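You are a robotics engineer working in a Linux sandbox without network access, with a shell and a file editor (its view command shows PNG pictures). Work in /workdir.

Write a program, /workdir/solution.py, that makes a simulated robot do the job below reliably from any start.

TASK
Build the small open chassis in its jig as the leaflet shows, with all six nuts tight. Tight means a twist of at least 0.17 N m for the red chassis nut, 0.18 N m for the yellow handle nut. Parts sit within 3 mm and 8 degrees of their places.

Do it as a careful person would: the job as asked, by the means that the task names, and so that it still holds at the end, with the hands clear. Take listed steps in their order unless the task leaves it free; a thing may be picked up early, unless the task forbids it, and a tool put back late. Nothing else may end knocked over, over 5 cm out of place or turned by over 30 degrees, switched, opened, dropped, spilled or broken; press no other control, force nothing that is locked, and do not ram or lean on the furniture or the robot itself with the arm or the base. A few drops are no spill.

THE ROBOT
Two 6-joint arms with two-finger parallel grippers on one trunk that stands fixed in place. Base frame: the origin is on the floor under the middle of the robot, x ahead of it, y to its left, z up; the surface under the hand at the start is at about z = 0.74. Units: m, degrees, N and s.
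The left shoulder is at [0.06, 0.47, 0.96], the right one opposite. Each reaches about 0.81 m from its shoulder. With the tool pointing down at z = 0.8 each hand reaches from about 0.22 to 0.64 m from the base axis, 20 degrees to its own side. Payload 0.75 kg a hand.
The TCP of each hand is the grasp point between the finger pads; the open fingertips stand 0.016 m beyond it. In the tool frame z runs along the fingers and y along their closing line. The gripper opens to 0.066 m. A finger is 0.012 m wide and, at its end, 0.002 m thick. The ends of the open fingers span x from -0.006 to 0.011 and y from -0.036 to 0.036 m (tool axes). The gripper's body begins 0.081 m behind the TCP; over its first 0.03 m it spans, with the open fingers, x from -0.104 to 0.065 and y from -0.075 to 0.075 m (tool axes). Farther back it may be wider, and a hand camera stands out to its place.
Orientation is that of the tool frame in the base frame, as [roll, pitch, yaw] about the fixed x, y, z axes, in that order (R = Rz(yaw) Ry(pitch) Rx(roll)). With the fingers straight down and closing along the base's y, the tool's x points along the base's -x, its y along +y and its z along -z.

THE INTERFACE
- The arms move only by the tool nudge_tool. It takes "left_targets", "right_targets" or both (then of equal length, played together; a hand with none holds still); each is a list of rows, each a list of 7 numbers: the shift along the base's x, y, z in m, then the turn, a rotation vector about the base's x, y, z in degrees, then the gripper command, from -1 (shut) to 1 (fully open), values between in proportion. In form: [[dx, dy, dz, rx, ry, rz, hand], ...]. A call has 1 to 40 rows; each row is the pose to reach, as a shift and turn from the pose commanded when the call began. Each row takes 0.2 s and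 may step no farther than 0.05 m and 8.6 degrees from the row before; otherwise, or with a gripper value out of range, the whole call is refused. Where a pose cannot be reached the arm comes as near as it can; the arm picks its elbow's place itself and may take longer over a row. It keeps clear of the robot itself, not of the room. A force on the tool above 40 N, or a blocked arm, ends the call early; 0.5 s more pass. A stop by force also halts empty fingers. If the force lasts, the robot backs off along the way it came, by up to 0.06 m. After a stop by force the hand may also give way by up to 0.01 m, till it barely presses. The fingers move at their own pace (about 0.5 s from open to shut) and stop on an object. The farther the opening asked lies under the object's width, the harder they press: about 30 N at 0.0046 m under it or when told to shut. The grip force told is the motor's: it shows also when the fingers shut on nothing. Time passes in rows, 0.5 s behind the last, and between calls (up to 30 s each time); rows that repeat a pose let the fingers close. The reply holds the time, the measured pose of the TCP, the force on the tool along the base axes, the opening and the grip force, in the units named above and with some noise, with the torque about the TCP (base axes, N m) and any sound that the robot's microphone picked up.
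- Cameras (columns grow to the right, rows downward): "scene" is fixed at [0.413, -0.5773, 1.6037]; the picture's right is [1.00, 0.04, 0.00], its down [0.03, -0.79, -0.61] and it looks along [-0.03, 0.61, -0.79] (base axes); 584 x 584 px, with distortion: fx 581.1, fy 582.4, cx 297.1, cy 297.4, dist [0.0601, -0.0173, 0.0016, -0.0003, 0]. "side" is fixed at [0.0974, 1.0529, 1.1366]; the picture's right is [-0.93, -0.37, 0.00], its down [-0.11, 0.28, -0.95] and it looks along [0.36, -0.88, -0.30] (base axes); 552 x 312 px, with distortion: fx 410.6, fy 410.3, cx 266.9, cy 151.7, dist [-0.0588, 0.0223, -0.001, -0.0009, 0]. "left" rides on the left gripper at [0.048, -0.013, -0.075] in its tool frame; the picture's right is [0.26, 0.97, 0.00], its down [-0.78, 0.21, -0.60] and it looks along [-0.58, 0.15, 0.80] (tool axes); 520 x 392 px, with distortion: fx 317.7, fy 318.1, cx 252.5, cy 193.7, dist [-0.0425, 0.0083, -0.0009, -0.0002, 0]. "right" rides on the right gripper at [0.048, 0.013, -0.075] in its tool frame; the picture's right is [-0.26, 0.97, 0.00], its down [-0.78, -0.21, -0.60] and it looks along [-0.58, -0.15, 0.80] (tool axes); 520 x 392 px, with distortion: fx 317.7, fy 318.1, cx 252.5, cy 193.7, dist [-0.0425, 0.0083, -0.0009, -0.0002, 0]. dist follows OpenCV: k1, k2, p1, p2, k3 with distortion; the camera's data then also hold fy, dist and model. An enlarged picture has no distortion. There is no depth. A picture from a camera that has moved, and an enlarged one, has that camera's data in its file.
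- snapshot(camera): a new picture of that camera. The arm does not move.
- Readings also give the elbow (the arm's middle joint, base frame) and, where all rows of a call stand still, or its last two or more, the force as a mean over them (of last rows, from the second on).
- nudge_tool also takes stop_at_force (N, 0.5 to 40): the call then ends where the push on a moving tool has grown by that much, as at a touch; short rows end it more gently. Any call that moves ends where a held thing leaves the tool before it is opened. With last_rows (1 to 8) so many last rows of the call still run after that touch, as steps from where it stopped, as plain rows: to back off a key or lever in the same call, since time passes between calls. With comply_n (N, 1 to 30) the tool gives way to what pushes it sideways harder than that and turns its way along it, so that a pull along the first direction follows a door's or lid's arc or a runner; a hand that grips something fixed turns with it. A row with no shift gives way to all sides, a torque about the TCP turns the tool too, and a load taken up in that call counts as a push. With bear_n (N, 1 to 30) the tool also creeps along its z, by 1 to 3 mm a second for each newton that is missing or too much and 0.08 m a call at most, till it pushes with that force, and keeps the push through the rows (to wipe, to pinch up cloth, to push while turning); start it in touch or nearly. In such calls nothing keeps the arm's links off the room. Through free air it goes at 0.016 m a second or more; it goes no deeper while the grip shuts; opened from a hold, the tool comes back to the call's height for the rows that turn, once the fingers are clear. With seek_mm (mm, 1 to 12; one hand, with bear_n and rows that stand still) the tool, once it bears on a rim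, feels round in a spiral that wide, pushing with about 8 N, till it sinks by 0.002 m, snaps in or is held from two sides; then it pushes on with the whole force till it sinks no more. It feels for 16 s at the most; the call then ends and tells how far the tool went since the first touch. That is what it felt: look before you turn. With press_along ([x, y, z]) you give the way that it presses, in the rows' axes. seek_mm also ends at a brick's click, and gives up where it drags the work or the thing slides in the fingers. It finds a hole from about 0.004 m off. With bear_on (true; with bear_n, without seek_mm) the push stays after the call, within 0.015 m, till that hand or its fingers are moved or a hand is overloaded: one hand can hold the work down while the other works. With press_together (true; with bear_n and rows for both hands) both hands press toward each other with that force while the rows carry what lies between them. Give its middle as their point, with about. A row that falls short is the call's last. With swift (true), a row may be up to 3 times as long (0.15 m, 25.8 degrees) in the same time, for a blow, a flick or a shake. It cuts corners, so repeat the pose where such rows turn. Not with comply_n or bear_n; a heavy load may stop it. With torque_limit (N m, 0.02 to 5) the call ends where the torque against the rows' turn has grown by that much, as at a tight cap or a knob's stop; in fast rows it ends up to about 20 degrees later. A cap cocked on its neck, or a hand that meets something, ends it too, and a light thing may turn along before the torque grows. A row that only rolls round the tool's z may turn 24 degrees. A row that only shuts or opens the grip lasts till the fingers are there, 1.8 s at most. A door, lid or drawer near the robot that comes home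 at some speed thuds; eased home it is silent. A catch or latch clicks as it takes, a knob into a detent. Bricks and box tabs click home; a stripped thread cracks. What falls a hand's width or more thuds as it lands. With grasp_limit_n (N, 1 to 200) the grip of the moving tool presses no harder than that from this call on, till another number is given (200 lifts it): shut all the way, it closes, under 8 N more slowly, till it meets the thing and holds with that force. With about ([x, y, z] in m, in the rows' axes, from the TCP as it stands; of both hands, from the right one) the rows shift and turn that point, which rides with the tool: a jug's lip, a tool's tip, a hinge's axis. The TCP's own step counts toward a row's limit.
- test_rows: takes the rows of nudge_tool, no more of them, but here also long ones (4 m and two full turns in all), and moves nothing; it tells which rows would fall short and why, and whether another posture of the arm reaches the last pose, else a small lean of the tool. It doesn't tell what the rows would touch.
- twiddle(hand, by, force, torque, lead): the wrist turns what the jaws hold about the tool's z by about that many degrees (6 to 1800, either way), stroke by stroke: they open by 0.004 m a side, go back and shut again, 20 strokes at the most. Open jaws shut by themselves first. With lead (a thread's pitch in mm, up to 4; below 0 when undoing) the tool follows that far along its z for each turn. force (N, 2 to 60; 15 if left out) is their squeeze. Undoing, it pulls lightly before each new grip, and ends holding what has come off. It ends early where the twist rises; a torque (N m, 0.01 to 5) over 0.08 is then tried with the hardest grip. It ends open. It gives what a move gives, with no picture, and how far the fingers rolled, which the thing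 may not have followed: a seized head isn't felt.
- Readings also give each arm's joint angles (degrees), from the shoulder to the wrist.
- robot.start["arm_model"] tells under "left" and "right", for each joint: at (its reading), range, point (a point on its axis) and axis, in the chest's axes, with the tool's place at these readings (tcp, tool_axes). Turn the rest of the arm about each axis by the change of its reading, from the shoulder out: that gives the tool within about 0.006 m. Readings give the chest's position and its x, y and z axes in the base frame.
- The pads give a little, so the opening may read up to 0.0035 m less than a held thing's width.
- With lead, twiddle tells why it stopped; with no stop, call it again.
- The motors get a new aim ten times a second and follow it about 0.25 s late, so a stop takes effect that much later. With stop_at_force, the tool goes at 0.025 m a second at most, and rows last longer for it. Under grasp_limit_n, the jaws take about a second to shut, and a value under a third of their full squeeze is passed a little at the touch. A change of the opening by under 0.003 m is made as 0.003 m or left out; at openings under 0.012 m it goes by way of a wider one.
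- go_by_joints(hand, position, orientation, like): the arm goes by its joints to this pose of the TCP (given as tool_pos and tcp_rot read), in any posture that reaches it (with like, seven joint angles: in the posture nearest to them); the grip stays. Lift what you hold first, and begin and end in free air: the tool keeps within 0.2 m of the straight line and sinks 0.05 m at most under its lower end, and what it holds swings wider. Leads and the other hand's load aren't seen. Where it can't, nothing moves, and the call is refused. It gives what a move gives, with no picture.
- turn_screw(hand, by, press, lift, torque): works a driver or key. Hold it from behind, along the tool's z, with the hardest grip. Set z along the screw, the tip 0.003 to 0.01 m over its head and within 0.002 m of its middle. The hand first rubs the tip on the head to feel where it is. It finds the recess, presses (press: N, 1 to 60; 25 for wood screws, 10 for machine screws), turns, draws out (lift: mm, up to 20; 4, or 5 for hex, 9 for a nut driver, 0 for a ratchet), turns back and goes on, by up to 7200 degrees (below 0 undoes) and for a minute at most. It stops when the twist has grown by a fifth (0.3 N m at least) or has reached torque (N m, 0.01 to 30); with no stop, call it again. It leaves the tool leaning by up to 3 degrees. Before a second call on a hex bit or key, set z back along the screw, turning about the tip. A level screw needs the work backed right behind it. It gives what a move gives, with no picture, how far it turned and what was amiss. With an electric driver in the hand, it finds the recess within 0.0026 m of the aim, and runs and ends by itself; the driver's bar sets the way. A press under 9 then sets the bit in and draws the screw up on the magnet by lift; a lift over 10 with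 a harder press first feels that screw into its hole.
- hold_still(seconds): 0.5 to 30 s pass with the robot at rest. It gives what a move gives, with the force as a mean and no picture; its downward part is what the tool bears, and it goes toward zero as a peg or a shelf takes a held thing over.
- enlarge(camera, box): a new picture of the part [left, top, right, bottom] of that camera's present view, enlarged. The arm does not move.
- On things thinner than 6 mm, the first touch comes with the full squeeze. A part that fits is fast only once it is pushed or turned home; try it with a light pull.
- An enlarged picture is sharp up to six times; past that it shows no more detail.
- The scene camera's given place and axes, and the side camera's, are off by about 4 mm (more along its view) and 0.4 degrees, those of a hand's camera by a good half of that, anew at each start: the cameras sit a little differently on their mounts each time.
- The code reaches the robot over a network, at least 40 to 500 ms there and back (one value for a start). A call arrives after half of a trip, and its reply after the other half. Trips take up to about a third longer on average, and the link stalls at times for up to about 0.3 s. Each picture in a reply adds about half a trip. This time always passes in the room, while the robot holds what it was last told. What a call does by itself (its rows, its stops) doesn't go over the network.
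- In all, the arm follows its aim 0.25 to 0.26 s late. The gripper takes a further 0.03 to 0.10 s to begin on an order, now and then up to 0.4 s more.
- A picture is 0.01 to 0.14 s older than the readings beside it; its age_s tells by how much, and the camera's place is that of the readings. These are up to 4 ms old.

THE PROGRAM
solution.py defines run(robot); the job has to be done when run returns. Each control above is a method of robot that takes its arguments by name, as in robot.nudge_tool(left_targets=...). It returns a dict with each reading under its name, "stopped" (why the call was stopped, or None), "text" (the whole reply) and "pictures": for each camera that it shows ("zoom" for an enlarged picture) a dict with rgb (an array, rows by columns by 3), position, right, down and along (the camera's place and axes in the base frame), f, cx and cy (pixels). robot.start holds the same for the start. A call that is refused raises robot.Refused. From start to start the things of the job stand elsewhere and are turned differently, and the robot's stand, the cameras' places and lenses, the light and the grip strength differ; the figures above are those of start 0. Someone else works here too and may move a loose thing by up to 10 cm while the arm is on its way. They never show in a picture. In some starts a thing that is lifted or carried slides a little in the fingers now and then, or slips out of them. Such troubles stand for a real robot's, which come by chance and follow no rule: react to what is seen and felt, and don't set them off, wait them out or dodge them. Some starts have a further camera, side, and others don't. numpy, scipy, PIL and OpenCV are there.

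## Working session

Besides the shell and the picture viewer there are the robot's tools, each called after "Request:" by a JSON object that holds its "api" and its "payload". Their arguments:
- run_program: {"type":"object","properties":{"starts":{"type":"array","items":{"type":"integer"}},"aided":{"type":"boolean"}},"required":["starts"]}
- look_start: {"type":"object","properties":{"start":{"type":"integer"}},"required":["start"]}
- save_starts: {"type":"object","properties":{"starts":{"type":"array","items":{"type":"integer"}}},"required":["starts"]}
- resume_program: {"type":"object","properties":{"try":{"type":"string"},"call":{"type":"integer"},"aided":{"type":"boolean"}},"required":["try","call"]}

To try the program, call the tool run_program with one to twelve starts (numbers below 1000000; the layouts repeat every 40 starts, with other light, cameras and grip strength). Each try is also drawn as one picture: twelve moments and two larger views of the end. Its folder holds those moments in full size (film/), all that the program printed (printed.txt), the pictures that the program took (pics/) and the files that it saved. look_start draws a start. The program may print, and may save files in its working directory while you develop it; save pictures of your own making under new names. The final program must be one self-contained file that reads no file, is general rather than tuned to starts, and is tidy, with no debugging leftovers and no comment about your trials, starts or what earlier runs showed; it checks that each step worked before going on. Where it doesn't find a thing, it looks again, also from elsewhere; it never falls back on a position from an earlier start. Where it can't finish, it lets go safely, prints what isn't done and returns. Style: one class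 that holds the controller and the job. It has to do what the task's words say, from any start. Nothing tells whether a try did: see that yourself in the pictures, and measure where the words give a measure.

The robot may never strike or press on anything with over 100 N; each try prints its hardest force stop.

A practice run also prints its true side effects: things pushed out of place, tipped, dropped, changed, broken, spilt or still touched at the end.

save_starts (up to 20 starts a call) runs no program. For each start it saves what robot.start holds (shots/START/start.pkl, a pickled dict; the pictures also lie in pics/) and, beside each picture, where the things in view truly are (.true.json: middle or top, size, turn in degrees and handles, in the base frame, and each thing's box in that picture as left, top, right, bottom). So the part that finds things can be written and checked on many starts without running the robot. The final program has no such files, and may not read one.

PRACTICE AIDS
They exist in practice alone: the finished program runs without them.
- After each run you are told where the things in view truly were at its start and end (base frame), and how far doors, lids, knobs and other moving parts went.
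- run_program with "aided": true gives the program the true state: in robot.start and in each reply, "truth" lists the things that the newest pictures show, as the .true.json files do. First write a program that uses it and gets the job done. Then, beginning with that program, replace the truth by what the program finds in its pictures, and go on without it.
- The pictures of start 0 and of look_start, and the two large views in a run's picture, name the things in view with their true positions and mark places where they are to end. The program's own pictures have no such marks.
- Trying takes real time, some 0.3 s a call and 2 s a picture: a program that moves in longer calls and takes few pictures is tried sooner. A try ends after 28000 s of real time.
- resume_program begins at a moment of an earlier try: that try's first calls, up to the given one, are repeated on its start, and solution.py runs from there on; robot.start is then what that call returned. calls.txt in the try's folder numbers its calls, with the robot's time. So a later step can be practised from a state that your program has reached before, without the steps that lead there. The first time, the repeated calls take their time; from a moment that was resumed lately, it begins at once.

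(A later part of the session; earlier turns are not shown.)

```bash
cd /workdir && cat src/f4_handling.py; cat expbase.py; cat p1.py; cat build.py devtools.py dev.py
```

```text
    # ------------------------------------------------------------ travelling

    def lowest(self, arm, q):
        """How far over the table the hand and its load are in a posture."""
        gripper, camera, _, _, *load = self.moving_bodies(arm, q)
        return min(apply(body.pose, body.shape.cloud)[:, 2].min() for body in (gripper, camera, *load)) - TABLE

    def route(self, arm, goal):
        """A path that leads up, across over the tops of all loose parts, and down to a posture; None if none is clear."""
        scene = obstacles(self.furniture() + self.standing() + self.arm_bodies(self.other(arm)))
        needs = [max(CRUISE - self.lowest(arm, q), 0) for q in (arm.q, goal)]
        routes = []
        for first, last, fold in itertools.product((0, 0.04, 0.08, 0.16), (0, 0.04, 0.08, 0.16), (0, 0.35, 0.7, 1)):
            up, down = hoist(arm.q, needs[0] + first), hoist(goal, needs[1] + last)[::-1]
            routes.append((up, [up[-1], folded(up[-1], fold), folded(down[0], fold), down[0]], down))
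        routes.sort(key=lambda legs: leg_lengths(sum(legs, [])).sum())
        for room, (up, across, down) in itertools.product((14 * MM, 6 * MM), routes):
            postures = sweep(across, 0.02)
            postures = [postures[k] for k in np.argsort(np.arange(len(postures)) * 0.618034 % 1)]
            if all(leeway(q) > -2 * DEG and self.lowest(arm, q) > CRUISE - 0.01
                   and clearance(self.moving_bodies(arm, q), scene, 0.02) > room for q in postures):
                return [q for leg in (up, across, down) if leg_lengths(leg).sum() > MM for q in sweep(leg)] + [goal]
        return None

    def travel(self, arm, goal, gap=None):
        """Goes to a posture, and there sets the fingers to a gap."""
        arm.base = moved(arm.shoulder, arm.errors[6:12])
        self.update_tool(arm)
        path = self.route(arm, goal)
        if path is None:
            raise RuntimeError(f"the {arm.hand} arm finds no clear way")
        self.follow(arm, path, learn=0.3)
        if gap is not None and abs(gap - arm.gap) > 2 * MM:
            self.set_gap(arm, gap)

    def parkings(self, arm):
        """Folded postures out of the way; those first that hide least of the table's middle from the fixed cameras."""
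        middle = level_grid(np.arange(0.3, 0.66, 0.03), np.arange(-0.24, 0.3, 0.03)) + EZ * (TABLE + 0.05)
        postures = [np.array([np.sign(arm.base[1, 3]) * swing, -35, 125, 0, 80, 0]) * DEG for swing in (60, 90, 30, 0)]
        return sorted(postures, key=lambda q: sum(hidden(middle, eye.pose[:3, 3], world_solids(self.arm_bodies(arm, q))).sum()
                                                  for eye in self.eyes.values()))

    def park(self, arm):
        if np.abs(arm.q - arm.parking).max() > 5 * DEG:
            self.travel(arm, arm.parking)

    # ------------------------------------------------------------ measuring

    def fit(self, views, movers, start=3 * MM):
        """Fits the views' eyes, what is built so far, and the movers, each of which comes with its doubt."""
        built = [part for part in self.placed() if not any(part is body for body, _ in movers)]
        movers = movers + [(part, on_table(0.5 * MM, 0.6 * DEG)) for part in built]
        bodies = [body for body, _ in movers]
        priors = [(thing, thing.pose, doubt) for thing, doubt in movers + [(view.eye, view.eye.doubt) for view in views]]
        return fit_edges(views, [self.jig] + bodies, priors, [self.leaflet] + self.standing(*bodies), start)

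    def correct(self, arm, eye):
        """Sets the arm's whole frame off so that its camera is where it was measured; this holds nearby."""
        held = arm.held and arm.held.pose
        arm.base = eye.pose @ inverse(self.tool_at(arm, eye.q) @ arm.mount) @ arm.base
        if arm.held:
            arm.grasp = inverse(self.tool_at(arm, eye.q)) @ held
        self.update_tool(arm)

    def confirm(self, arm, part):
        """Finds a part anew from above it, since it or its neighbours may have been moved; tells how far off it was."""
        before, spots = part.pose, self.table_spots(2.5 * MM)
        views = [self.look(arm.hand), self.look_round("scene", core_of(part), 0.13)]
        self.doubt_parts(views)
        self.forget(part)
        guesses = [new_body(part.kind, before) for _ in range(2)]
        for view, guess in zip(views, guesses):
            fit_edges([view], [guess], [(guess, before, on_table(8 * MM, 8 * DEG))], self.masks(), 5 * MM)
        found = [guess for guess in guesses if guess.match > MATCHED]
        for view in views:
            found += self.candidates(view, spots[norm(spots - before[:3, 3] * [1, 1, 0] - EZ * TABLE) < 0.13], False)
        known = len(self.parts)
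        self.adopt(found, views, MATCHED + 0.06)
        near = [new for new in self.parts[known:] if new.kind == part.kind and norm((new.pose - before)[:3, 3]) < 12 * MM]
        if not near or any(self.missing(name) for name in KINDS) and len(self.parts) < known + 1:
            raise RuntimeError(f"the {KINDS[part.kind].title} is not where it was")
        self.forget(near[0])
        self.parts.append(part)
        part.pose = min(near[0].pose @ like_turns(part.kind), key=lambda turned: norm(difference(turned, before)[3:]))

    def locate(self, arm, part, start):
        """Measures a loose part and its neighbours with the hand's own camera."""
        view = self.look(arm.hand, box_corners(part), 0.012 + start)
        near = [other for other in self.loose() if other is not part and in_picture(view, project(view, box_corners(other))[0]).any()]
        self.fit([view], [(part, on_table(2 * start, 6 * DEG))] + [(other, on_table(3 * MM, 3 * DEG)) for other in near], start)
        self.correct(arm, view.eye)
        if part.match < 0.3:
            raise RuntimeError(f"the hand's camera does not see the {KINDS[part.kind].title}")

    def measure(self, arm, part, goal, thorough=False):
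        """Measures a part in or at the hand against the jig and what is built in it, with every camera that sees it.
        Where it is not found at once, or if asked to be thorough, it also tries slips in the fingers."""
        points, before = np.vstack([box_corners(part), box_corners(new_body(part.kind, goal))]), part.pose
        views = [self.look(camera, points, 0.03) for camera in (arm.hand, *self.eyes)]
        self.fit(views, [(part, in_space(2 * MM, 2 * DEG))])
        if arm.held and (thorough or part.match < 0.5):
            tips = arm.tool @ pose(FINGERTIP)
            slips = [new_body(part.kind, tips @ pose(np.array([x, 0, z]) * MM, rot_y(tilt * DEG)) @ inverse(tips) @ before)
                     for x, z, tilt in itertools.product((-16, -8, 0, 8, 16), (-8, 0, 8), (-24, -12, 0, 12, 24))]
            for slip in slips:
                fit_edges(views, [slip], [(slip, slip.pose, in_space(4 * MM, 6 * DEG))], self.masks(), 4 * MM)
            part.pose = max([part, *slips], key=lambda body: body.match * body.seen / (body.seen + 20)).pose
            self.fit(views, [(part, in_space(2 * MM, 2 * DEG))], 2 * MM)
        self.correct(arm, views[0].eye)
        for eye in self.eyes.values():
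            eye.doubt = eye.covariance + in_space(0.1 * MM, 0.005 * DEG)
        if part.match < 0.35:
            raise RuntimeError(f"the cameras do not see the {KINDS[part.kind].title} where it should be")
        return views[0].eye

    def seat_for(self, name, nominal):
        """A nominal seat, shifted and turned onto the pegs as they stand."""
        holes = apply(nominal, KINDS[name].holes)
        pegs = [(peg, part) for part in self.placed() for peg in apply(part.pose, KINDS[part.kind].pegs)]
        mates = [min(pegs, key=lambda peg: norm((peg[0] - hole)[:2])) for hole in holes] if name != "foot" else []
        if not mates:
            return nominal
        ends = np.array([peg for peg, _ in mates])
        heading = np.arctan2(*(ends[-1] - ends[0])[1::-1]) if len(ends) > 1 else yaw_of(mates[0][1].pose)
        turn = 0 if KINDS[name].nut else wrap(heading - yaw_of(nominal), np.pi / 2)
        return moved(nominal, np.r_[(ends - holes).mean(0)[:2], 0, 0, 0, turn])

    @staticmethod
    def height_over(part, seat):
        """How far the higher of the part's holes is over its seat."""
        return apply(part.pose, KINDS[part.kind].holes)[:, 2].max() - seat[2, 3]

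    # ------------------------------------------------------------ taking and leaving

    def pick(self, carry):
        arm, part = carry.arm, carry.source.part
        self.park(self.other(arm))
        self.focus, grasp, tips = core_of(part), inverse(part.pose) @ carry.take, pose(FINGERTIP)
        gap, q = carry.width + 2 * OPEN_PLAY, self.joints_to(arm, carry.take)
        self.travel(arm, hoist(q, max(CRUISE - self.lowest(arm, q), 0.08))[-1], FULL_GAP)
        self.confirm(arm, part)
        if (clearance(self.hand_bodies(arm, part.pose @ grasp, gap), self.scene(part)) < 0
                or leeway(self.joints_to(arm, part.pose @ grasp)) < -DEG):
            raise RuntimeError(f"the {KINDS[part.kind].title} cannot be taken as planned")
        self.follow(arm, sweep([arm.q, hoist(self.joints_to(arm, part.pose @ grasp), 0.045)[-1]], 0.03), gap)
        self.locate(arm, part, 4 * MM)
        goal = part.pose @ grasp @ tips
        self.move(arm, raised(part.pose @ grasp, 0.03), raised(part.pose @ grasp, 5 * MM), step=0.012)
        self.settle(arm, tips, goal, 0.02, 1.2 * MM)
        self.dip(arm, tips, goal[2, 3] + 0.5 * MM)
        self.set_gap(arm, 0, rows=4, grasp_limit_n=200)
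        if not carry.width - 4 * MM < arm.gap < carry.width + 3 * MM:
            raise RuntimeError(f"the fingers did not close on the {KINDS[part.kind].title}")
        centred = inverse(arm.tool) @ part.pose
        centred[1, 3] -= apply(centred, grasp[:3, 3])[1]
        arm.held, arm.grasp, arm.carry = part, centred, carry
        self.rise(arm, 0.03)

    def deliver(self, arm):
        """Takes the held part to its place, or to a spot on the table."""
        place, goal = self.landing(arm)
        arm.carry.tries += 1
        self.park(self.other(arm))
        if place is None:
            self.put_down(arm, goal)
        else:
            self.insert(arm, goal)

    def put_down(self, arm, goal):
        self.travel(arm, self.joints_to(arm, raised(goal, 0.015) @ inverse(arm.grasp)))
        self.measure(arm, arm.held, goal)
        self.move(arm, raised(goal, 4 * MM) @ inverse(arm.grasp), raised(goal, -1.5 * MM) @ inverse(arm.grasp), step=4 * MM)
        part = self.release(arm, goal)
        self.locate(arm, part, 4 * MM)

    def insert(self, arm, nominal):
        """Sets the held part over its pegs or pocket, sees that it has entered, and lowers it onto its seat."""
        part, kind = arm.held, KINDS[arm.held.kind]
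        self.travel(arm, self.joints_to(arm, raised(nominal, kind.depth + 0.012) @ inverse(arm.grasp)))
        self.measure(arm, part, nominal, arm.carry.tries > 1)
        for attempt in range(5):
            seat = self.enter(arm, nominal)
            if self.height_over(part, seat) < kind.depth - 1.6 * MM:
                break
            self.move(arm, raised(arm.tool, 8 * MM), step=4 * MM)
            self.measure(arm, part, nominal, attempt == 1)
        else:
            raise RuntimeError(f"the {kind.title} does not enter its place")
        self.push_home(arm, seat)
        self.release(arm, raised(seat, NUT_RUN - 2 * MM) if kind.nut else seat)
        self.measure(arm, part, seat)
        part.place, part.tight = self.place_of(part), False
        if part.place is None:
            raise RuntimeError(f"the {kind.title} has not stayed in its place")
        part.pose = pose([*part.pose[:2, 3], (part.pose if kind.nut else seat)[2, 3]], rot_z(yaw_of(part.pose)))

    def enter(self, arm, nominal):
        """Lines the held part up just over its pegs and dips it; returns its seat."""
        part, kind = arm.held, KINDS[arm.held.kind]
        for count in range(4):
            seat, before = self.seat_for(part.kind, nominal), part.pose
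            self.settle(arm, arm.grasp, raised(seat, kind.depth), kind.lever, 0.35 * MM)
            if count and norm(difference(part.pose, before) * [1, 1, 1, 0.1, 0.1, 0.1]) < 3 * MM:
                break
            self.measure(arm, part, nominal)
        self.dip(arm, arm.grasp, seat[2, 3] + kind.depth - 3 * MM)
        self.measure(arm, part, nominal)
        return self.seat_for(part.kind, nominal)

    def push_home(self, arm, seat):
        """Slides the held part down its pegs; where it catches, it is wriggled. A nut goes only as far as the thread."""
        part, kind = arm.held, KINDS[arm.held.kind]
        end = raised(seat, NUT_RUN - 1.5 * MM) if kind.nut else seat
        for attempt in range(4):
            height = self.height_over(part, end)
            if height > 1.2 * MM:
                wriggle = [pose([x * MM, y * MM, height - 2 * MM], rot_z(yaw * MM / (kind.lever + 0.01)))
                           for x, y, yaw in attempt * np.array([[1, 1, 1], [-1, 1, -1], [-1, -1, 1], [1, -1, -1]])]
                steps = [*(wriggle if attempt else []), pose([0, 0, -1.5 * MM])]
                self.move(arm, *(end @ step @ inverse(arm.grasp) for step in steps), step=2 * MM if attempt else 6 * MM)
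                self.measure(arm, part, seat)
            if self.height_over(part, end) <= 1.2 * MM:
                return
        raise RuntimeError(f"the {kind.title} does not go down onto its seat")

    def release(self, arm, where):
        """Lets go of the held part, which is to stay where it is said to be, and lifts the hand off it."""
        part, arm.held = arm.held, None
        part.pose, self.focus = where, where[:3, 3]
        self.set_gap(arm, arm.carry.width + 2 * RELEASE_PLAY, rows=3)
        self.rise(arm, 0.04)
        return part

class X(ChassisBuilder):
    ncall=0; told=[]; nfit=0; save=True
    def call(s,name,**a):
        r=super().call(name,**a); s.reply=r; s.ncall+=1
        if r['stopped']: log('STOPPED',r['stopped'])
        new=[l[:200] for l in r['text'].split('\n') if not l.startswith(('left_','right_','time_s','chest','moved','held still')) and l[:14] not in s.told]
        if new: log('TEXT',new); s.told=s.told+[l[:14] for l in new]
        return r
    def look(s,*a,**k):
        s.ncall+=1; return super().look(*a,**k)
    def rel(s,p):
        d=inverse(s.jig.pose)@p; return np.r_[d[:3,3]*1e3,np.array([d[2,1],-d[2,0]])/DEG,yaw_of(d)/DEG]
    def fit(s,views,movers,start=3*MM):
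        b=[m.pose for m,_ in movers]; e=[v.eye.pose for v in views]; t=time.process_time()
        sets=super().fit(views,movers,start); s.nfit+=1
        if movers:
            m=movers[0][0]
            log(f'  fit{s.nfit} {m.kind} m={m.match:.2f} d',difference(m.pose,b[0])*U6,'sd',np.sqrt(np.diag(m.covariance))*U6,'eyes',[round(float(v.eye.match),2) for v in views],difference(views[0].eye.pose,e[0])*U6,f'{time.process_time()-t:.1f}s')
        if s.save: tile([overlay(v,sets) for v in views],3,f'fit{s.nfit:03d}.jpg')
        return sets
    def check_hold(s,a):
        g=a.held.pose; r=super().check_hold(a); log(f'  hold m={r:.2f}',difference(a.held.pose,g)*U6,'gap',a.gap,a.squeeze); return r
    def settle(s,a,f,g,*x,**k):
        n=s.ncall; r=super().settle(a,f,g,*x,**k); log('    settle',s.ncall-n,round(r*1e3,2),difference(a.tool@f,g)*U6); return r
    def travel(s,a,goal):
        t=time.process_time(); r=super().travel(a,goal); log('  travel',a.hand,r,goal/DEG,(a.q-goal)/DEG,f'{time.process_time()-t:.1f}s'); return r
    def dump(s,tag):
        r=s.robot; s.robot=None; rp=s.reply; s.reply=None
        pickle.dump(s.__dict__,open(f'state_{tag}.pkl','wb')); s.robot=r; s.reply=rp; log('DUMP',tag,'call',s.ncall,'time',rp['time_s'])
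    @classmethod
    def load(cls,robot,path):
        s=cls.__new__(cls); s.__dict__.update(pickle.load(open(path,'rb'))); s.robot=robot
        for b in s.parts+[s.jig,s.leaflet]: b.shape=SHAPES[b.kind]
        return s
    def setup(s,hands=HANDS):
        for a in s.arms.values():
            s.take_aim(a); log('mount',s.calibrate_mount(a),difference(a.mount,a.given_mount)*U6)
        for a in s.arms.values(): s.follow(a,sweep([a.q,PARKED[a.hand]]),learn=0.3)
        s.find_jig(); log('jig',s.jig.pose[:3,3]*1e3,yaw_of(s.jig.pose)/DEG,s.jig.match)
        s.leaflet=new_body('leaflet',s.jig.pose@pose([.12,0,0]))
        views=[s.look(c,box_corners(s.jig),0.03) for c in s.eyes]
        for v in views:
            if v.eye is not s.eyes['scene']: aim_roughly(v,s.jig,0.02)
        s.fit(views,[],4*MM); log('eyes',[v.eye.match for v in views])
        for e in s.eyes.values(): e.doubt=e.covariance+in_space(.3*MM,.02*DEG)
        J=s.jig.pose[:3,3]
        for a in [s.arms[h] for h in hands]:
            az=np.arctan2(*(J-a.base[:3,3])[1::-1]); scene=obstacles(s.furniture()); C=[]
            for d,yaw,lean in itertools.product((.25,.3,.36),range(-60,61,20),range(-10,46,10)):
                q=s.joints_to(a,s.viewing_tool(a,J,d,az+yaw*DEG,lean*DEG))
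                if leeway(q)>8*DEG and s.lowest(a,q)>0.15 and clearance(s.moving_bodies(a,q),scene,.06)>.05: C.append(q)
            C=np.array(C); ch=[C[norm(C-C.mean(0)).argmin()]]
            for k in range(4): ch.append(C[np.min([norm(C-c) for c in ch],0).argmax()])
            for k,q in enumerate(ch):
                s.travel(a,q); E=a.tool@a.mount; n=len(a.sightings)
                m=s.sight_jig(a,0.04 if n<2 else 0.008)
                log(a.hand,k,len(C),round(m,2),difference(a.sightings[-1][1],E)*U6)
            log(a.errors[:6]/DEG,a.errors[6:12]*U6,a.errors[12:]/DEG)
            s.park(a)
    def carry(s,name,k,finish=True):
        place=KINDS[name].places[k]
        while True:
            c=s.plan([p for p in s.parts if p.kind==name and p.place is None],[place])
            log('CARRY',name,k,c.arm.hand,round(c.cost,1),c.width,apply(c.grasp,FINGERTIP)*1e3,np.arccos(-c.grasp[2,2])/DEG,'relay' if c.target.place is None else '')
            s.pick(c); a=c.arm
            nominal=min(c.target.where@like_turns(name),key=lambda p:norm(difference(p,c.leave@inverse(a.grasp))[3:]))
            if c.target.place is None:
                assert s.travel(a,s.joints_to(a,raised(nominal,.012)@inverse(a.grasp)))
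                s.move(a,raised(nominal,-2*MM)@inverse(a.grasp),step=0.004); p=s.release(a,c.width); p.pose=nominal; s.locate(a,p,3*MM); continue
            if not finish: return c,nominal
            seat=s.insert(a,nominal); log('  seat',s.rel(seat),'part',s.rel(a.held.pose),a.force)
            s.finish(c,seat); s.dump(f'{name}{k}'); return
    def finish(s,c,seat):
        a=c.arm
        s.move(a,raised(seat,-1.5*MM)@inverse(a.grasp),step=0.006); s.measure(a,seat); log('  down',s.rel(a.held.pose),a.force)
        p=s.release(a,c.width); p.place=c.target.place
        p.pose=pose([*p.pose[:2,3],seat[2,3]],rot_z(yaw_of(p.pose)))
        views=[s.look(cam,box_corners(p),0.03) for cam in (a.hand,*s.eyes)]
        s.fit(views,[(p,in_space(1.5*MM,2*DEG))],2*MM); log('  RESULT',s.rel(p.pose))
        p.pose=pose([*p.pose[:2,3],seat[2,3]],rot_z(yaw_of(p.pose)))
    def truth_parts(s,n):
        T={}
        for f in glob.glob(f'/workdir/shots/{n}/pics/*.true.json'):
            for t in json.load(open(f))['things']: T[tuple(t['centre'])]=t
        s.parts=true_bodies(T.values())
        v=s.look('scene')
        for p in s.parts: p.pose=pose(s.off+[0,0,0])@p.pose
from dev import *
JP=pickle.load(open('jigs.pkl','rb'))
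def world(n):
    r=pickle.load(open(f'shots/{n}/start.pkl','rb')); s=ChassisBuilder(Record(start=r))
    s.jig=new_body('jig',JP[n]); s.leaflet=new_body('leaflet',JP[n]@pose([.12,0,0])); T={}
    for f in glob.glob(f'shots/{n}/pics/*.true.json'):
        for t in json.load(open(f))['things']: T[tuple(t['centre'])]=t
    s.parts=true_bodies(T.values()); return s
def desc(c):
    lean=np.arctan2(-c.grasp[2,0]*-1,-c.grasp[2,2])/DEG; x=apply(c.grasp,FINGERTIP)[0]*1e3
    return f'{c.arm.hand[0]}{c.cost:.1f}/l{lean:.0f}/x{x:.0f}'+('s' if c.width<.01 else '')
if __name__=='__main__':
  for n in map(int,sys.argv[1:]):
    s=world(n); out=[]; t0=time.time()
    out.append('park %s'%[round(s.parkings(a)[0][0]/DEG) for a in s.arms.values()])
    for name,kind in KINDS.items():
        out.append('| '+name)
        for it in range(12):
            if not s.open_places(name): break
            if not s.loose(name):
                for y in np.arange(-.5,0,.02):
                    p=new_body(name,s.jig.pose@pose([-.1,y,0]))
                    if clearance([p],obstacles(s.parts),.03)>.029: break
                s.parts.append(p)
            try: c=s.plan(name)
            except RuntimeError: out.append('NONE'); p=s.loose(name)[0]; p.place=s.open_places(name)[0]; p.pose=s.jig.pose@p.place; continue
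            p=c.source.part; p.pose=c.target.where; p.place=c.target.place; out.append(desc(c)+('>' if p.place is None else ''))
            if kind.nut and p.place is not None:
                try: b=s.best_strokes(p); out.append(f'[{b.arm.hand[0]}{b.lean/DEG:.0f}:{(b.yaws[0]-b.yaws[-1])/DEG:.0f}]')
                except RuntimeError: out.append('[NONE]')
    print(n,(JP[n][:2,3]*1e3).round(),round(time.time()-t0),' '.join(out),flush=True)
#!/usr/bin/env python3
"""build.py [extra files]: joins src/*.py and the extras into solution.py"""
import glob,sys
parts=[open(f).read() for f in sorted(glob.glob('/workdir/src/*.py'))]
out=sys.argv[1:] and sys.argv[1].startswith('-o') and sys.argv.pop(1)[2:] or 'solution.py'
parts+=['\n\n'+open(f).read() for f in sys.argv[1:]]
open('/workdir/'+out,'w').write(''.join(parts))
import pickle,glob,sys,time,json,os
sys.path.insert(0,'/workdir')
from util import tile, plot
np.set_printoptions(precision=2,suppress=True,linewidth=200)
U6=np.array([1e3]*3+[1/DEG]*3)
def undist(p):
    if p.get('dist') is None: return p
    K=np.array([[p['f'],0,p['cx']],[0,p['fy'],p['cy']],[0,0,1]]); K2=K.copy(); K2[1,1]=p['f']
    q=dict(p); q['rgb']=cv2.undistort(p['rgb'],K,np.array(p['dist']),None,K2); q['dist']=None; return q
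def overlay(view,sets,k=1):
    im=cv2.resize(view.rgb,None,fx=k,fy=k,interpolation=cv2.INTER_CUBIC)
    for s in sets:
        if s.view is not view: continue
        px=(project(view,apply(s.body.pose,s.local))[0]+0.5)*k-0.5
        for p,t in zip(px,getattr(s,'trust',np.ones(len(px)))):
            cv2.circle(im,(int(round(p[0]*16)),int(round(p[1]*16))),10,(0,255,0) if t>0.4 else (255,0,255),-1,cv2.LINE_AA,4)
    return im
NAMES={'chassis foot':'foot','long black rail':'long','black cross rail':'cross','silver upright':'upright','blue board carrier':'carrier','orange carrying handle':'handle','red chassis nut':'red','yellow handle nut':'yellow'}
def true_bodies(things):
    return [new_body(NAMES[t['name']],pose([*t['centre'][:2],0.74],rot_z(t['yaw']*DEG))) for t in things if t['name'] in NAMES]
_logf=[None]
def log(*a):
    if _logf[0] is None: _logf[0]=open('log.txt','w')
    print(*a,file=_logf[0],flush=True)
import pickle,glob,sys,time
sys.path.insert(0,'/workdir')
exec(compile(''.join(open(f).read() for f in sorted(glob.glob('/workdir/src/*.py'))),'/workdir/joined.py','exec'))
open('/workdir/joined.py','w').write(''.join(open(f).read() for f in sorted(glob.glob('/workdir/src/*.py'))))
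exec(open('/workdir/devtools.py').read())
```

```bash
cd /workdir && cat src/d_vision.py src/d_vision2.py
```

```text
# ---------------------------------------------------------------- looking at edges
# A view is a picture with a pinhole lens; its eye holds the camera's pose (x right, y down, z ahead),
# and its screens are the parts of the robot as they stood when it was taken.

def project(view, points):
    local = apply(inverse(view.eye.pose), points)
    depth = np.maximum(local[..., 2], 1e-3)
    return local[..., :2] / depth[..., None] * view.f + view.centre, depth


def in_picture(view, pixels, border=0):
    size = np.array(view.rgb.shape[1::-1])
    return ((pixels >= border) & (pixels <= size - 1 - border)).all(-1)


def world_solids(bodies):
    """Planes, middles and sizes of the bodies' solids; a body's blur is how much larger it is taken to be."""
    planes, middles, reaches = [], [], []
    for body in bodies:
        normals = body.shape.planes[..., :3] @ body.pose[:3, :3].T
        grow = getattr(body, "blur", -0.3 * MM)
        planes.append(np.dstack([normals, body.shape.planes[..., 3] + normals @ body.pose[:3, 3] + grow]))
        middles.append(apply(body.pose, body.shape.middles))
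        reaches.append(body.shape.reaches + 2 * max(grow, 0))
    return np.vstack(planes), np.vstack(middles), np.concatenate(reaches)


def hidden(points, origin, solids):
    """Which points a solid hides from the origin; one that holds the origin hides nothing."""
    planes, middles, reaches = solids
    rays = points - origin
    length = norm(rays)
    ahead = unit(rays) @ (middles - origin).T
    near = (norm(middles - origin) ** 2 - ahead ** 2 < reaches ** 2) & (ahead > -reaches)
    ray, solid = np.nonzero(near & (ahead - reaches < length[:, None]))
    rate = np.einsum("nkj,nj->nk", planes[solid, :, :3], rays[ray])
    rate[np.abs(rate) < 1e-12] = 1e-12
    share = (planes[..., 3] - planes[..., :3] @ origin)[solid] / rate
    enter = np.where(rate < 0, share, 0).max(1)
    leave = np.where(rate > 0, share, 1).min(1)
    result = np.zeros(len(points), bool)
    result[ray[(enter > 0) & (enter < np.minimum(leave, 1))]] = True
    return result


def outline_points(shape, origin, pick):
    """Where the picked edge samples show from an origin in the shape's frame, and to which side their paint lies."""
    point, tangent, face1, face2 = shape.point[pick], shape.tangent[pick], shape.face1[pick], shape.face2[pick]
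    radius, side = shape.radius[pick], shape.side[pick]
    sight = unit(origin - point)
    facing1, facing2 = (sight * face1).sum(1), (sight * face2).sum(1)
    across = unit(np.cross(tangent, sight))
    mark = (face1 * face2).sum(1) > 0.9999
    middle = unit(face1 + face2)
    outward = across * np.where(side != 0, side, np.where(mark, 1, np.sign((across * middle).sum(1))))[:, None]
    crease = (np.minimum(facing1, facing2) > 0) & ~mark
    shown = (np.maximum(facing1, facing2) > np.where(mark, 0.15, 0.03)) | (side != 0)
    point = point + radius[:, None] * np.where(crease[:, None], middle, outward)
    weight = shape.weight[pick] * np.where(crease & (radius > 0.5 * MM), 0.15, 1.0)
    weight = weight * np.where(crease & (shape.paint[pick] == BLACK), 0.2, 1.0)
    return point, outward, shown, crease, weight


def visible_samples(view, body, solids, spacing=3.0):
    """The body's edge samples that the view should show, thinned to about one in so many pixels."""
    shape, origin = body.shape, view.eye.pose[:3, 3]
    scale = view.f * MM / max(norm(origin - body.pose[:3, 3]), 0.05)
    share = min(1.0, scale / spacing)
    pick = np.nonzero((np.arange(len(shape.point)) * 0.618034) % 1 < share)[0]
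    local, outward, shown, crease, weight = outline_points(shape, apply(inverse(body.pose), origin), pick)
    world = apply(body.pose, local)
    pixels, depth = project(view, world)
    keep = np.nonzero(shown & (depth > 0.02) & in_picture(view, pixels, 4))[0]
    if solids is not None and len(keep):
        keep = keep[~hidden(world[keep], origin, solids)]
    ahead = project(view, world[keep] + 0.1 * MM * shape.tangent[pick[keep]] @ body.pose[:3, :3].T)[0]
    aside = project(view, world[keep] + 0.1 * MM * outward[keep] @ body.pose[:3, :3].T)[0]
    run = unit(ahead - pixels[keep])
    normal = np.c_[run[:, 1], -run[:, 0]]
    normal *= np.where(((aside - pixels[keep]) * normal).sum(1) < 0, -1, 1)[:, None]
    return Record(view=view, body=body, pick=pick[keep], local=local[keep], pixels=pixels[keep], normal=normal,
                  paint=shape.paint[pick[keep]], crease=crease[keep], weight=weight[keep], scale=view.f / depth[keep])


def paint_match(paint, rgb):
    """How well colours (0 to 255, last axis) fit a paint, from 0 to 1."""
    r, g, b = np.moveaxis(rgb + 8.0, -1, 0)
    if paint == RED:
        value = np.minimum(r / g - 1.5, (b / g - 0.68) * 4)
    elif paint == YELLOW:
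        value = np.minimum(g / b - 1.55, (g / r - 0.62) * 5)
    elif paint == BLUE:
        value = b / r - 1.45
    elif paint == ORANGE:
        value = np.minimum(np.minimum(r / g - 1.3, g / b - 1.05), (0.7 - g / r) * 5) * 1.5
    elif paint == WOOD:
        value = np.minimum((r / b - 1.1) * 3, np.minimum((g / r - 0.72) * 5, 2.2 - r / b))
    elif paint == BLACK:
        value = (75 - np.maximum(np.maximum(r, g), b)) / 60
    else:
        return np.ones(rgb.shape[:-1], np.float32)
    return np.clip(value / 0.35, 0, 1)


def find_steps(samples, reach, count=4):
    """Searches across each sample for steps in colour; adds their offsets (pixels) and their merits."""
    half = int(np.ceil(reach)) + 3
    offsets = np.arange(-half, half + 1)
    spots = (samples.pixels[:, None] + offsets[:, None] * samples.normal[:, None]).astype(np.float32)
    run = samples.normal[:, None, ::-1].astype(np.float32) * np.float32([1.2, -1.2])
    colour = sum(cv2.remap(samples.view.smooth, spots + k * run, None, cv2.INTER_LINEAR, borderMode=cv2.BORDER_REPLICATE)
                 for k in (-1, 0, 1)) / 3
    slope = norm(colour[:, 2:] - colour[:, :-2])
    before, middle, after = slope[:, 1:-3], slope[:, 2:-2], slope[:, 3:-1]
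    inner, outer = colour[:, 1:-5], colour[:, 5:-1]
    contrast = np.maximum(middle - samples.view.grain, 0) / (25 + colour[:, 3:-3].mean(-1))
    merit = contrast ** 2 / (contrast ** 2 + 0.1 ** 2) * (middle >= before) * (middle > after)
    for paint in np.unique(samples.paint[samples.paint != ANY]):
        rows = samples.paint == paint
        inside, outside = inner[rows], outer[rows]
        if paint == DARKER:
            fit = inside.sum(-1) < outside.sum(-1)
        else:
            beyond = paint_match(paint, outside)
            if paint == BLACK:
                beyond = inside.sum(-1) > outside.sum(-1)
            fit = paint_match(paint, inside) * np.where(samples.crease[rows, None], beyond, 1 - 0.7 * beyond)
        merit[rows] *= 0.03 + 0.97 * fit
    place = offsets[3:-3] + np.clip(0.5 * (after - before) / np.maximum(2 * middle - before - after, 1e-6), -0.5, 0.5)
    best = np.argsort(-merit, axis=1)[:, :count]
    samples.offset = np.take_along_axis(place, best, 1)
    samples.merit = np.take_along_axis(merit, best, 1)


def match_steps(samples, spread):
    """Soft match of samples to their steps: misfit (pixels), trust in it, and the samples' world points."""
    world = apply(samples.body.pose, samples.local)
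    slid = ((project(samples.view, world)[0] - samples.pixels) * samples.normal).sum(1)
    gaps = samples.offset - slid[:, None]
    odds = samples.merit * np.exp(-0.5 * (gaps / spread[:, None]) ** 2)
    total = odds.sum(1)
    return (odds * gaps).sum(1) / (total + 1e-12), total / (total + 0.2), world


def fit_edges(views, bodies, priors, others=(), start=3 * MM, spacing=3.0):
    """Moves bodies and eyes till the bodies' edges lie on those in the views.

    priors: (thing, expected pose, its covariance) for each body or eye that may move; others only hide things.
    Leaves on each of these its covariance, and on each body the share and number of samples that were found."""
    slot = {id(thing): 6 * k for k, (thing, _, _) in enumerate(priors)}
    width = start
    while True:
        last = width < 0.3 * MM
        screens = [world_solids([*bodies, *others, *view.screens]) for view in views]
        sets = [visible_samples(view, body, solids, spacing if width < 1.5 * MM else 2 * spacing)
                for view, solids in zip(views, screens) for body in bodies]
        sets = [s for s in sets if len(s.pick)]
        for samples in sets:
            find_steps(samples, np.clip(2.5 * width * samples.scale.mean(), 3, 70))
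        for shrink in (1.0, 0.85, 0.7, 0.6, 0.5):
            matrix, vector = np.zeros((6 * len(priors),) * 2), np.zeros(6 * len(priors))
            for thing, expected, covariance in priors:
                span = slice(slot[id(thing)], slot[id(thing)] + 6)
                matrix[span, span] = np.linalg.inv(covariance)
                vector[span] = matrix[span, span] @ difference(expected, thing.pose)
            for samples in sets:
                spread = np.maximum(width * shrink * samples.scale, 0.8)
                samples.misfit, samples.trust, world = match_steps(samples, spread)
                eye = samples.view.eye
                tilt = (samples.normal * (samples.pixels - samples.view.centre)).sum(1) / samples.view.f
                push = (np.c_[samples.normal, -tilt] * samples.scale[:, None]) @ eye.pose[:3, :3].T
                free = [(thing, sign) for thing, sign in ((samples.body, 1), (eye, -1)) if id(thing) in slot]
                if not free:
                    continue
                rows = np.hstack([sign * np.c_[push, np.cross(world - thing.pose[:3, 3], push)] for thing, sign in free])
                index = np.concatenate([slot[id(thing)] + np.arange(6) for thing, _ in free])
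                weight = samples.weight * samples.trust / (spread ** 2 + (0.25 * MM * samples.scale) ** 2)
                matrix[np.ix_(index, index)] += rows.T @ (rows * weight[:, None])
                vector[index] += rows.T @ (weight * samples.misfit)
            step = np.linalg.solve(matrix, vector)
            for thing, _, _ in priors:
                thing.pose = moved(thing.pose, step[slot[id(thing)]:slot[id(thing)] + 6])
        if last:
            break
        width *= 0.5
    covariance = np.linalg.inv(matrix)
    for thing, _, _ in priors:
        span = slice(slot[id(thing)], slot[id(thing)] + 6)
        thing.covariance = covariance[span, span]
    for thing in [*bodies, *(v.eye for v in views)]:
        own = [s for s in sets if thing is s.body or thing is s.view.eye]
        thing.seen = sum((s.weight * s.trust).sum() for s in own)
        thing.match = thing.seen / (sum(s.weight.sum() for s in own) + 5)
    return sets


def make_view(picture, eye, screens):
    rgb = np.ascontiguousarray(picture["rgb"][..., :3])
    smooth = cv2.GaussianBlur(rgb.astype(np.float32), (0, 0), 0.7)
    grain = 1.2 * np.median(norm(smooth[::4, 2::2] - smooth[::4, :-2:2]))
    return Record(rgb=rgb, smooth=smooth, grain=grain, eye=eye, screens=screens, f=picture["f"],
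                  centre=np.array([picture["cx"], picture["cy"]]))


def camera_pose(picture):
    axes = np.array([picture["right"], picture["down"], picture["along"]], float).T
    return pose(picture["position"], Rotation.from_matrix(axes).as_matrix())


def aim_roughly(view, body, span):
    """Turns the view's eye by the picture shift, up to span at the body, that lays most of its edges on edges."""
    samples = visible_samples(view, body, None, 4)
    if len(samples.pick) < 10:
        return
    reach = int(span * samples.scale.mean())
    slopes = cv2.Sobel(view.smooth, -1, 1, 0), cv2.Sobel(view.smooth, -1, 0, 1)
    sector = np.round(np.arctan2(samples.normal[:, 1], samples.normal[:, 0]) / np.pi * 8).astype(int) % 8
    votes = np.zeros((2 * reach + 1,) * 2, np.float32)
    for k in range(8):
        edges = np.pad(cv2.GaussianBlur(edge_strength(view.smooth, slopes, k * np.pi / 8), (0, 0), 2.0), reach)
        for (u, v), weight in zip(samples.pixels[sector == k].round().astype(int), samples.weight[sector == k]):
            votes += weight * edges[v:v + 2 * reach + 1, u:u + 2 * reach + 1]
    down, right = (np.array(np.unravel_index(votes.argmax(), votes.shape)) - reach) / view.f
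    view.eye.pose = moved(view.eye.pose, np.r_[0, 0, 0, view.eye.pose[:3, :3] @ [down, -right, 0]])


def edge_strength(image, slopes, angle):
    """From 0 to 1, how clearly the image steps along the given direction."""
    c, s = np.float32(np.cos(angle)), np.float32(np.sin(angle))
    along, across = norm(slopes[0] * c + slopes[1] * s), norm(slopes[1] * c - slopes[0] * s)
    contrast = np.maximum(along - across, 0) / (25 + image.mean(-1))
    return contrast / (contrast + 0.5)


def plan_view(view, height, xs, ys):
    """The view laid flat on a level plane; rows run along xs, columns along ys. Also tells which cells it holds."""
    points = np.stack(np.broadcast_arrays(xs[:, None], ys[None], height), -1)
    pixels, depth = project(view, points)
    image = cv2.remap(view.smooth, pixels.astype(np.float32), None, cv2.INTER_LINEAR, borderMode=cv2.BORDER_REPLICATE)
    return image, in_picture(view, pixels) & (depth > 0.02)


def box_corners(body):
    return apply(body.pose, list(itertools.product(*zip(body.shape.low, body.shape.high))))


def on_table(shift, turn, height=1e-5, tilt=1e-5):
    """The covariance of a pose that is free mainly in the table's plane."""
    return np.diag([shift, shift, height, tilt, tilt, turn]) ** 2


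def in_space(shift, turn):
    return on_table(shift, turn, shift, turn)


# ---------------------------------------------------------------- searching for parts

def search_maps(view, scale):
    """Sharp and blunt maps of the view's edges in eight directions, maps of its paints, and hints where to search."""
    def widened(image, size):
        size = 2 * max(1, int(round(size * scale))) + 1
        return cv2.dilate(image.astype(np.float32), cv2.getStructuringElement(cv2.MORPH_ELLIPSE, (size, size)))
    slopes = cv2.Sobel(view.smooth, -1, 1, 0), cv2.Sobel(view.smooth, -1, 0, 1)
    edges = np.array([edge_strength(view.smooth, slopes, k * np.pi / 8) for k in range(8)])
    paints = np.array([paint_match(paint, view.smooth) for paint in range(8)], np.float32)
    hints = [widened(paint, 3 * MM) > 0.5 for paint in paints]
    busy = cv2.GaussianBlur(edges.max(0), (0, 0), 8 * MM * scale)
    hints[ANY] = busy > 0.07 + np.percentile(busy, 15)
    return Record(sharp=np.array([cv2.GaussianBlur(e, (0, 0), 0.4 * MM * scale) for e in edges]), paints=paints, hints=hints,
                  blunt=np.array([cv2.GaussianBlur(widened(e, MM), (0, 0), 0.7 * MM * scale) for e in edges]))


def boundless(view):
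    """The same view as if its picture had no border."""
    return Record(eye=view.eye, f=view.f, centre=view.centre + 5000, rgb=np.broadcast_to(0, (10000, 10000)))


def template_scores(view, edges, paints, body, shifts):
    """How well the body's edges and paints fit maps of the view, for each shift of it."""
    scale = view.f * MM / norm(view.eye.pose[:3, 3] - body.pose[:3, 3])
    samples = visible_samples(boundless(view), body, world_solids([body]), scale * len(body.shape.point) / 200)
    height, width = view.rgb.shape[:2]
    local = apply(inverse(view.eye.pose) @ body.pose, samples.local).T.astype(np.float32)
    x, y, z = local[:, None] + (shifts @ view.eye.pose[:3, :3]).T.astype(np.float32)[..., None]
    u, v = (a / z * np.float32(view.f) + np.float32(centre + 0.5) for a, centre in zip((x, y), view.centre))
    inside = (u > 8) & (u < width - 8) & (v > 8) & (v < height - 8)
    index = np.where(inside, v.astype(np.int32) * width + u.astype(np.int32), 8 * width + 8)
    sector = np.round(np.arctan2(samples.normal[:, 1], samples.normal[:, 0]) / np.pi * 8).astype(int) % 8
    inward = np.round(-samples.normal * min(2.5 * scale, 7)).astype(int) @ [1, width]
    paint = paints.take(index + (samples.paint * height * width + inward))
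    fits = edges.take(index + sector * height * width) * (0.1 + 0.9 * paint) * inside
    return fits @ samples.weight / (samples.weight.sum() + 2)


def level_grid(xs, ys):
    x, y = np.meshgrid(xs, ys)
    return np.c_[x.ravel(), y.ravel(), np.zeros(x.size)]


def yaw_step(part):
    """The turn about its core that moves a part's far end by a millimetre."""
    return MM / norm((apply(part.pose, part.shape.cloud) - core_of(part))[:, :2]).max()


def snap(view, maps, part, span, swing):
    """Shifts a part by up to span and turns it till its end has moved by up to swing, to where it fits the view best."""
    steps, centre, options = np.arange(-span, span + MM / 2, MM), pose(core_of(part)), []
    shifts = level_grid(steps, steps)
    for yaw in np.arange(-swing, swing + MM / 2, 1.5 * MM) / MM * yaw_step(part):
        turned = centre @ pose(rotation=rot_z(yaw)) @ inverse(centre) @ part.pose
        scores = template_scores(view, maps.sharp, maps.paints, new_body(part.kind, turned), shifts)
        options.append((scores.max(), pose(shifts[scores.argmax()]) @ turned))
    part.pose = max(options, key=lambda option: option[0])[1]


def search(view, maps, name, rest, spots, solids, count):
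    """The likeliest poses of a part that lies in a resting pose with its core over one of the spots."""
    cores = spots + apply(rest.pose, KINDS[name].core)
    pixels = project(view, cores)[0]
    keep = np.nonzero(in_picture(view, pixels, 4))[0]
    keep = keep[maps.hints[KINDS[name].paint][tuple(pixels[keep, ::-1].astype(int).T)]]
    spots = spots[keep[~hidden(cores[keep], view.eye.pose[:3, 3], solids)]]
    yaws = np.arange(0, 2 * np.pi / rest.turns, 3.5 * yaw_step(new_body(name, rest.pose)))
    scores, tiles = np.zeros((len(spots), len(yaws))), np.floor(spots[:, :2] / 0.11) @ [1, 100]
    for tile in np.unique(tiles):
        middle = spots[tiles == tile].mean(0)
        for k, yaw in enumerate(yaws):
            body = new_body(name, pose(middle, rot_z(yaw)) @ rest.pose)
            scores[tiles == tile, k] = template_scores(view, maps.blunt, maps.paints, body, spots[tiles == tile] - middle)
    found, best = [], scores.max(1)
    while len(found) < count and best.max(initial=0) > 0.33:
        k = best.argmax()
        found.append(new_body(name, pose(spots[k], rot_z(yaws[scores[k].argmax()])) @ rest.pose))
        snap(view, maps, found[-1], 12 * MM, 10.5 * MM)
        best[norm(spots - spots[k]) < 0.018] = 0
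    return found


def agreement(views, part, others, doubt=2 * MM):
    """How well a part matches in all the views that should show it, each of which may be a little off."""
    seen, weight = 0.0, 10.0
    for view in views:
        if in_picture(view, project(view, box_corners(part))[0]).any():
            twin = new_body(part.kind, part.pose)
            sets = fit_edges([view], [twin], [(twin, part.pose, on_table(doubt, 1.5 * DEG))], others, doubt)
            seen, weight = seen + twin.seen, weight + sum(samples.weight.sum() for samples in sets)
    return seen / weight
```

View /workdir/start0/pics/000_scene.png

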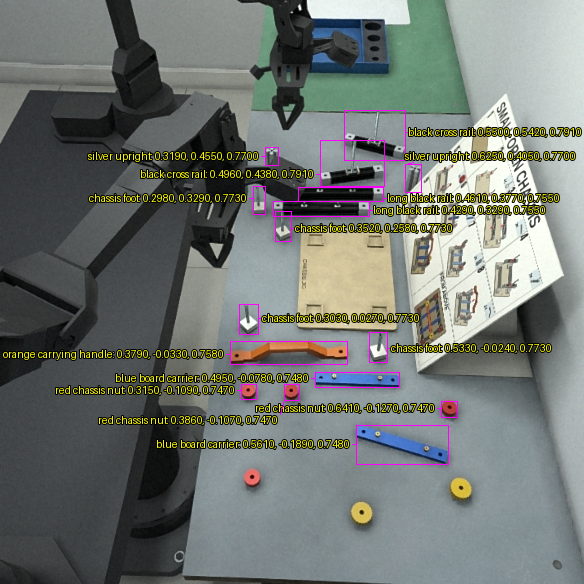

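```bash
cd /workdir && ls runs; ls runs/018_start0 | head -30; ls runs/018_start0/film; cat util.py; head -5 runs/018_start0/calls.txt
```

```text
002_start0
003_start2
004_start0
005_start0
005_start1
006_start0
006_start1
007_start0
007_start1
008_start0
008_start2
009_start0
009_start2
010_start0
010_start2
011_start0
011_start2
012_start0
012_start2
013_start0
014_start0
015_start0
016_start0
017_start0
018_start0
019_start0
020_start0
021_start0
021_start12
021_start13
021_start14
021_start15
021_start17
021_start2
021_start3
021_start4
021_start5
021_start7
021_start9
calls.txt
film
film.png
fit059.jpg
fit060.jpg
fit061.jpg
fit062.jpg
fit063.jpg
fit064.jpg
log.txt
pics
printed.txt
solution.py
state_ready.pkl
00_593s.png
01_593s.png
02_625s.png
03_625s.png
04_625s.png
05_658s.png
06_658s.png
07_693s.png
08_693s.png
09_693s.png
10_693s.png
11_693s.png
import numpy as np, cv2, json, pickle, glob
def proj(p,X):
    X=np.asarray(X,float)-np.asarray(p['position'])
    z=X@np.asarray(p['along']); x=X@np.asarray(p['right'])/z; y=X@np.asarray(p['down'])/z
    if p.get('dist') is not None:
        k1,k2,p1,p2,k3=p['dist']; r=x*x+y*y; g=1+r*(k1+r*(k2+r*k3))
        x,y=x*g+2*p1*x*y+p2*(r+2*x*x), y*g+p1*(r+2*y*y)+2*p2*x*y
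    return np.stack([p['f']*x+p['cx'],p.get('fy',p['f'])*y+p['cy']],-1)
def ortho(p,z=0.748,x0=0.15,x1=0.85,y0=-0.6,y1=0.7,res=0.002):
    xs=np.arange(x1,x0,-res); ys=np.arange(y1,y0,-res)
    X,Y=np.meshgrid(xs,ys,indexing='ij'); uv=proj(p,np.stack([X,Y,np.full_like(X,z)],-1)).astype(np.float32)
    return cv2.remap(p['rgb'],uv[...,0],uv[...,1],cv2.INTER_LINEAR)
def loadpic(fn):
    j=json.load(open(fn[:-3]+'json')); 
    for k in ('position','right','down','along'): j[k]=np.array(j[k])
    j['rgb']=cv2.imread(fn)[...,::-1].copy(); return j
def tile(ims,cols,fn):
    h=max(i.shape[0] for i in ims); w=max(i.shape[1] for i in ims); rows=-(-len(ims)//cols)
    W=np.zeros((h*rows,w*cols,3),np.uint8)
    for k,i in enumerate(ims):
        if i.ndim==2: i=np.dstack([i]*3)
        W[h*(k//cols):h*(k//cols)+i.shape[0],w*(k%cols):w*(k%cols)+i.shape[1]]=i
    cv2.imwrite(fn,W[...,::-1])
def plot(panels,fn,w=900,h=220,cols=2):
    ims=[]; C=[(200,0,0),(0,140,0),(0,0,220),(200,120,0),(160,0,160),(0,150,150),(0,0,0)]
    for title,series in panels:
        im=np.full((h,w,3),255,np.uint8)
        series=[(np.arange(len(s)),np.asarray(s,float)) if not isinstance(s,tuple) else (np.asarray(s[0],float),np.asarray(s[1],float)) for s in series]
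        x0=min(s[0].min() for s in series);x1=max(s[0].max() for s in series);y0=min(s[1].min() for s in series);y1=max(s[1].max() for s in series)+1e-9
        for k in range(5):
            y=h-10-k*(h-30)//4; cv2.line(im,(45,y),(w,y),(225,225,225)); cv2.putText(im,'%.3g'%(y0+k*(y1-y0)/4),(0,y),0,0.4,(0,0,0))
        for (x,y),c in zip(series,C*3):
            P=np.c_[50+(x-x0)/(x1-x0+1e-9)*(w-60),h-10-(y-y0)/(y1-y0)*(h-30)].astype(np.int32)
            cv2.polylines(im,[P],False,c,1,cv2.LINE_AA)
            for p in P: cv2.circle(im,tuple(int(v) for v in p),2,c,-1)
        cv2.putText(im,title+'  x %.3g..%.3g'%(x0,x1),(50,12),0,0.45,(0,0,0)); ims.append(im)
    tile(ims,cols,fn)
1 1.0 s go_by_joints
2 1.3 s enlarge
3 2.5 s go_by_joints
4 2.9 s enlarge
5 9.5 s nudge_tool
```

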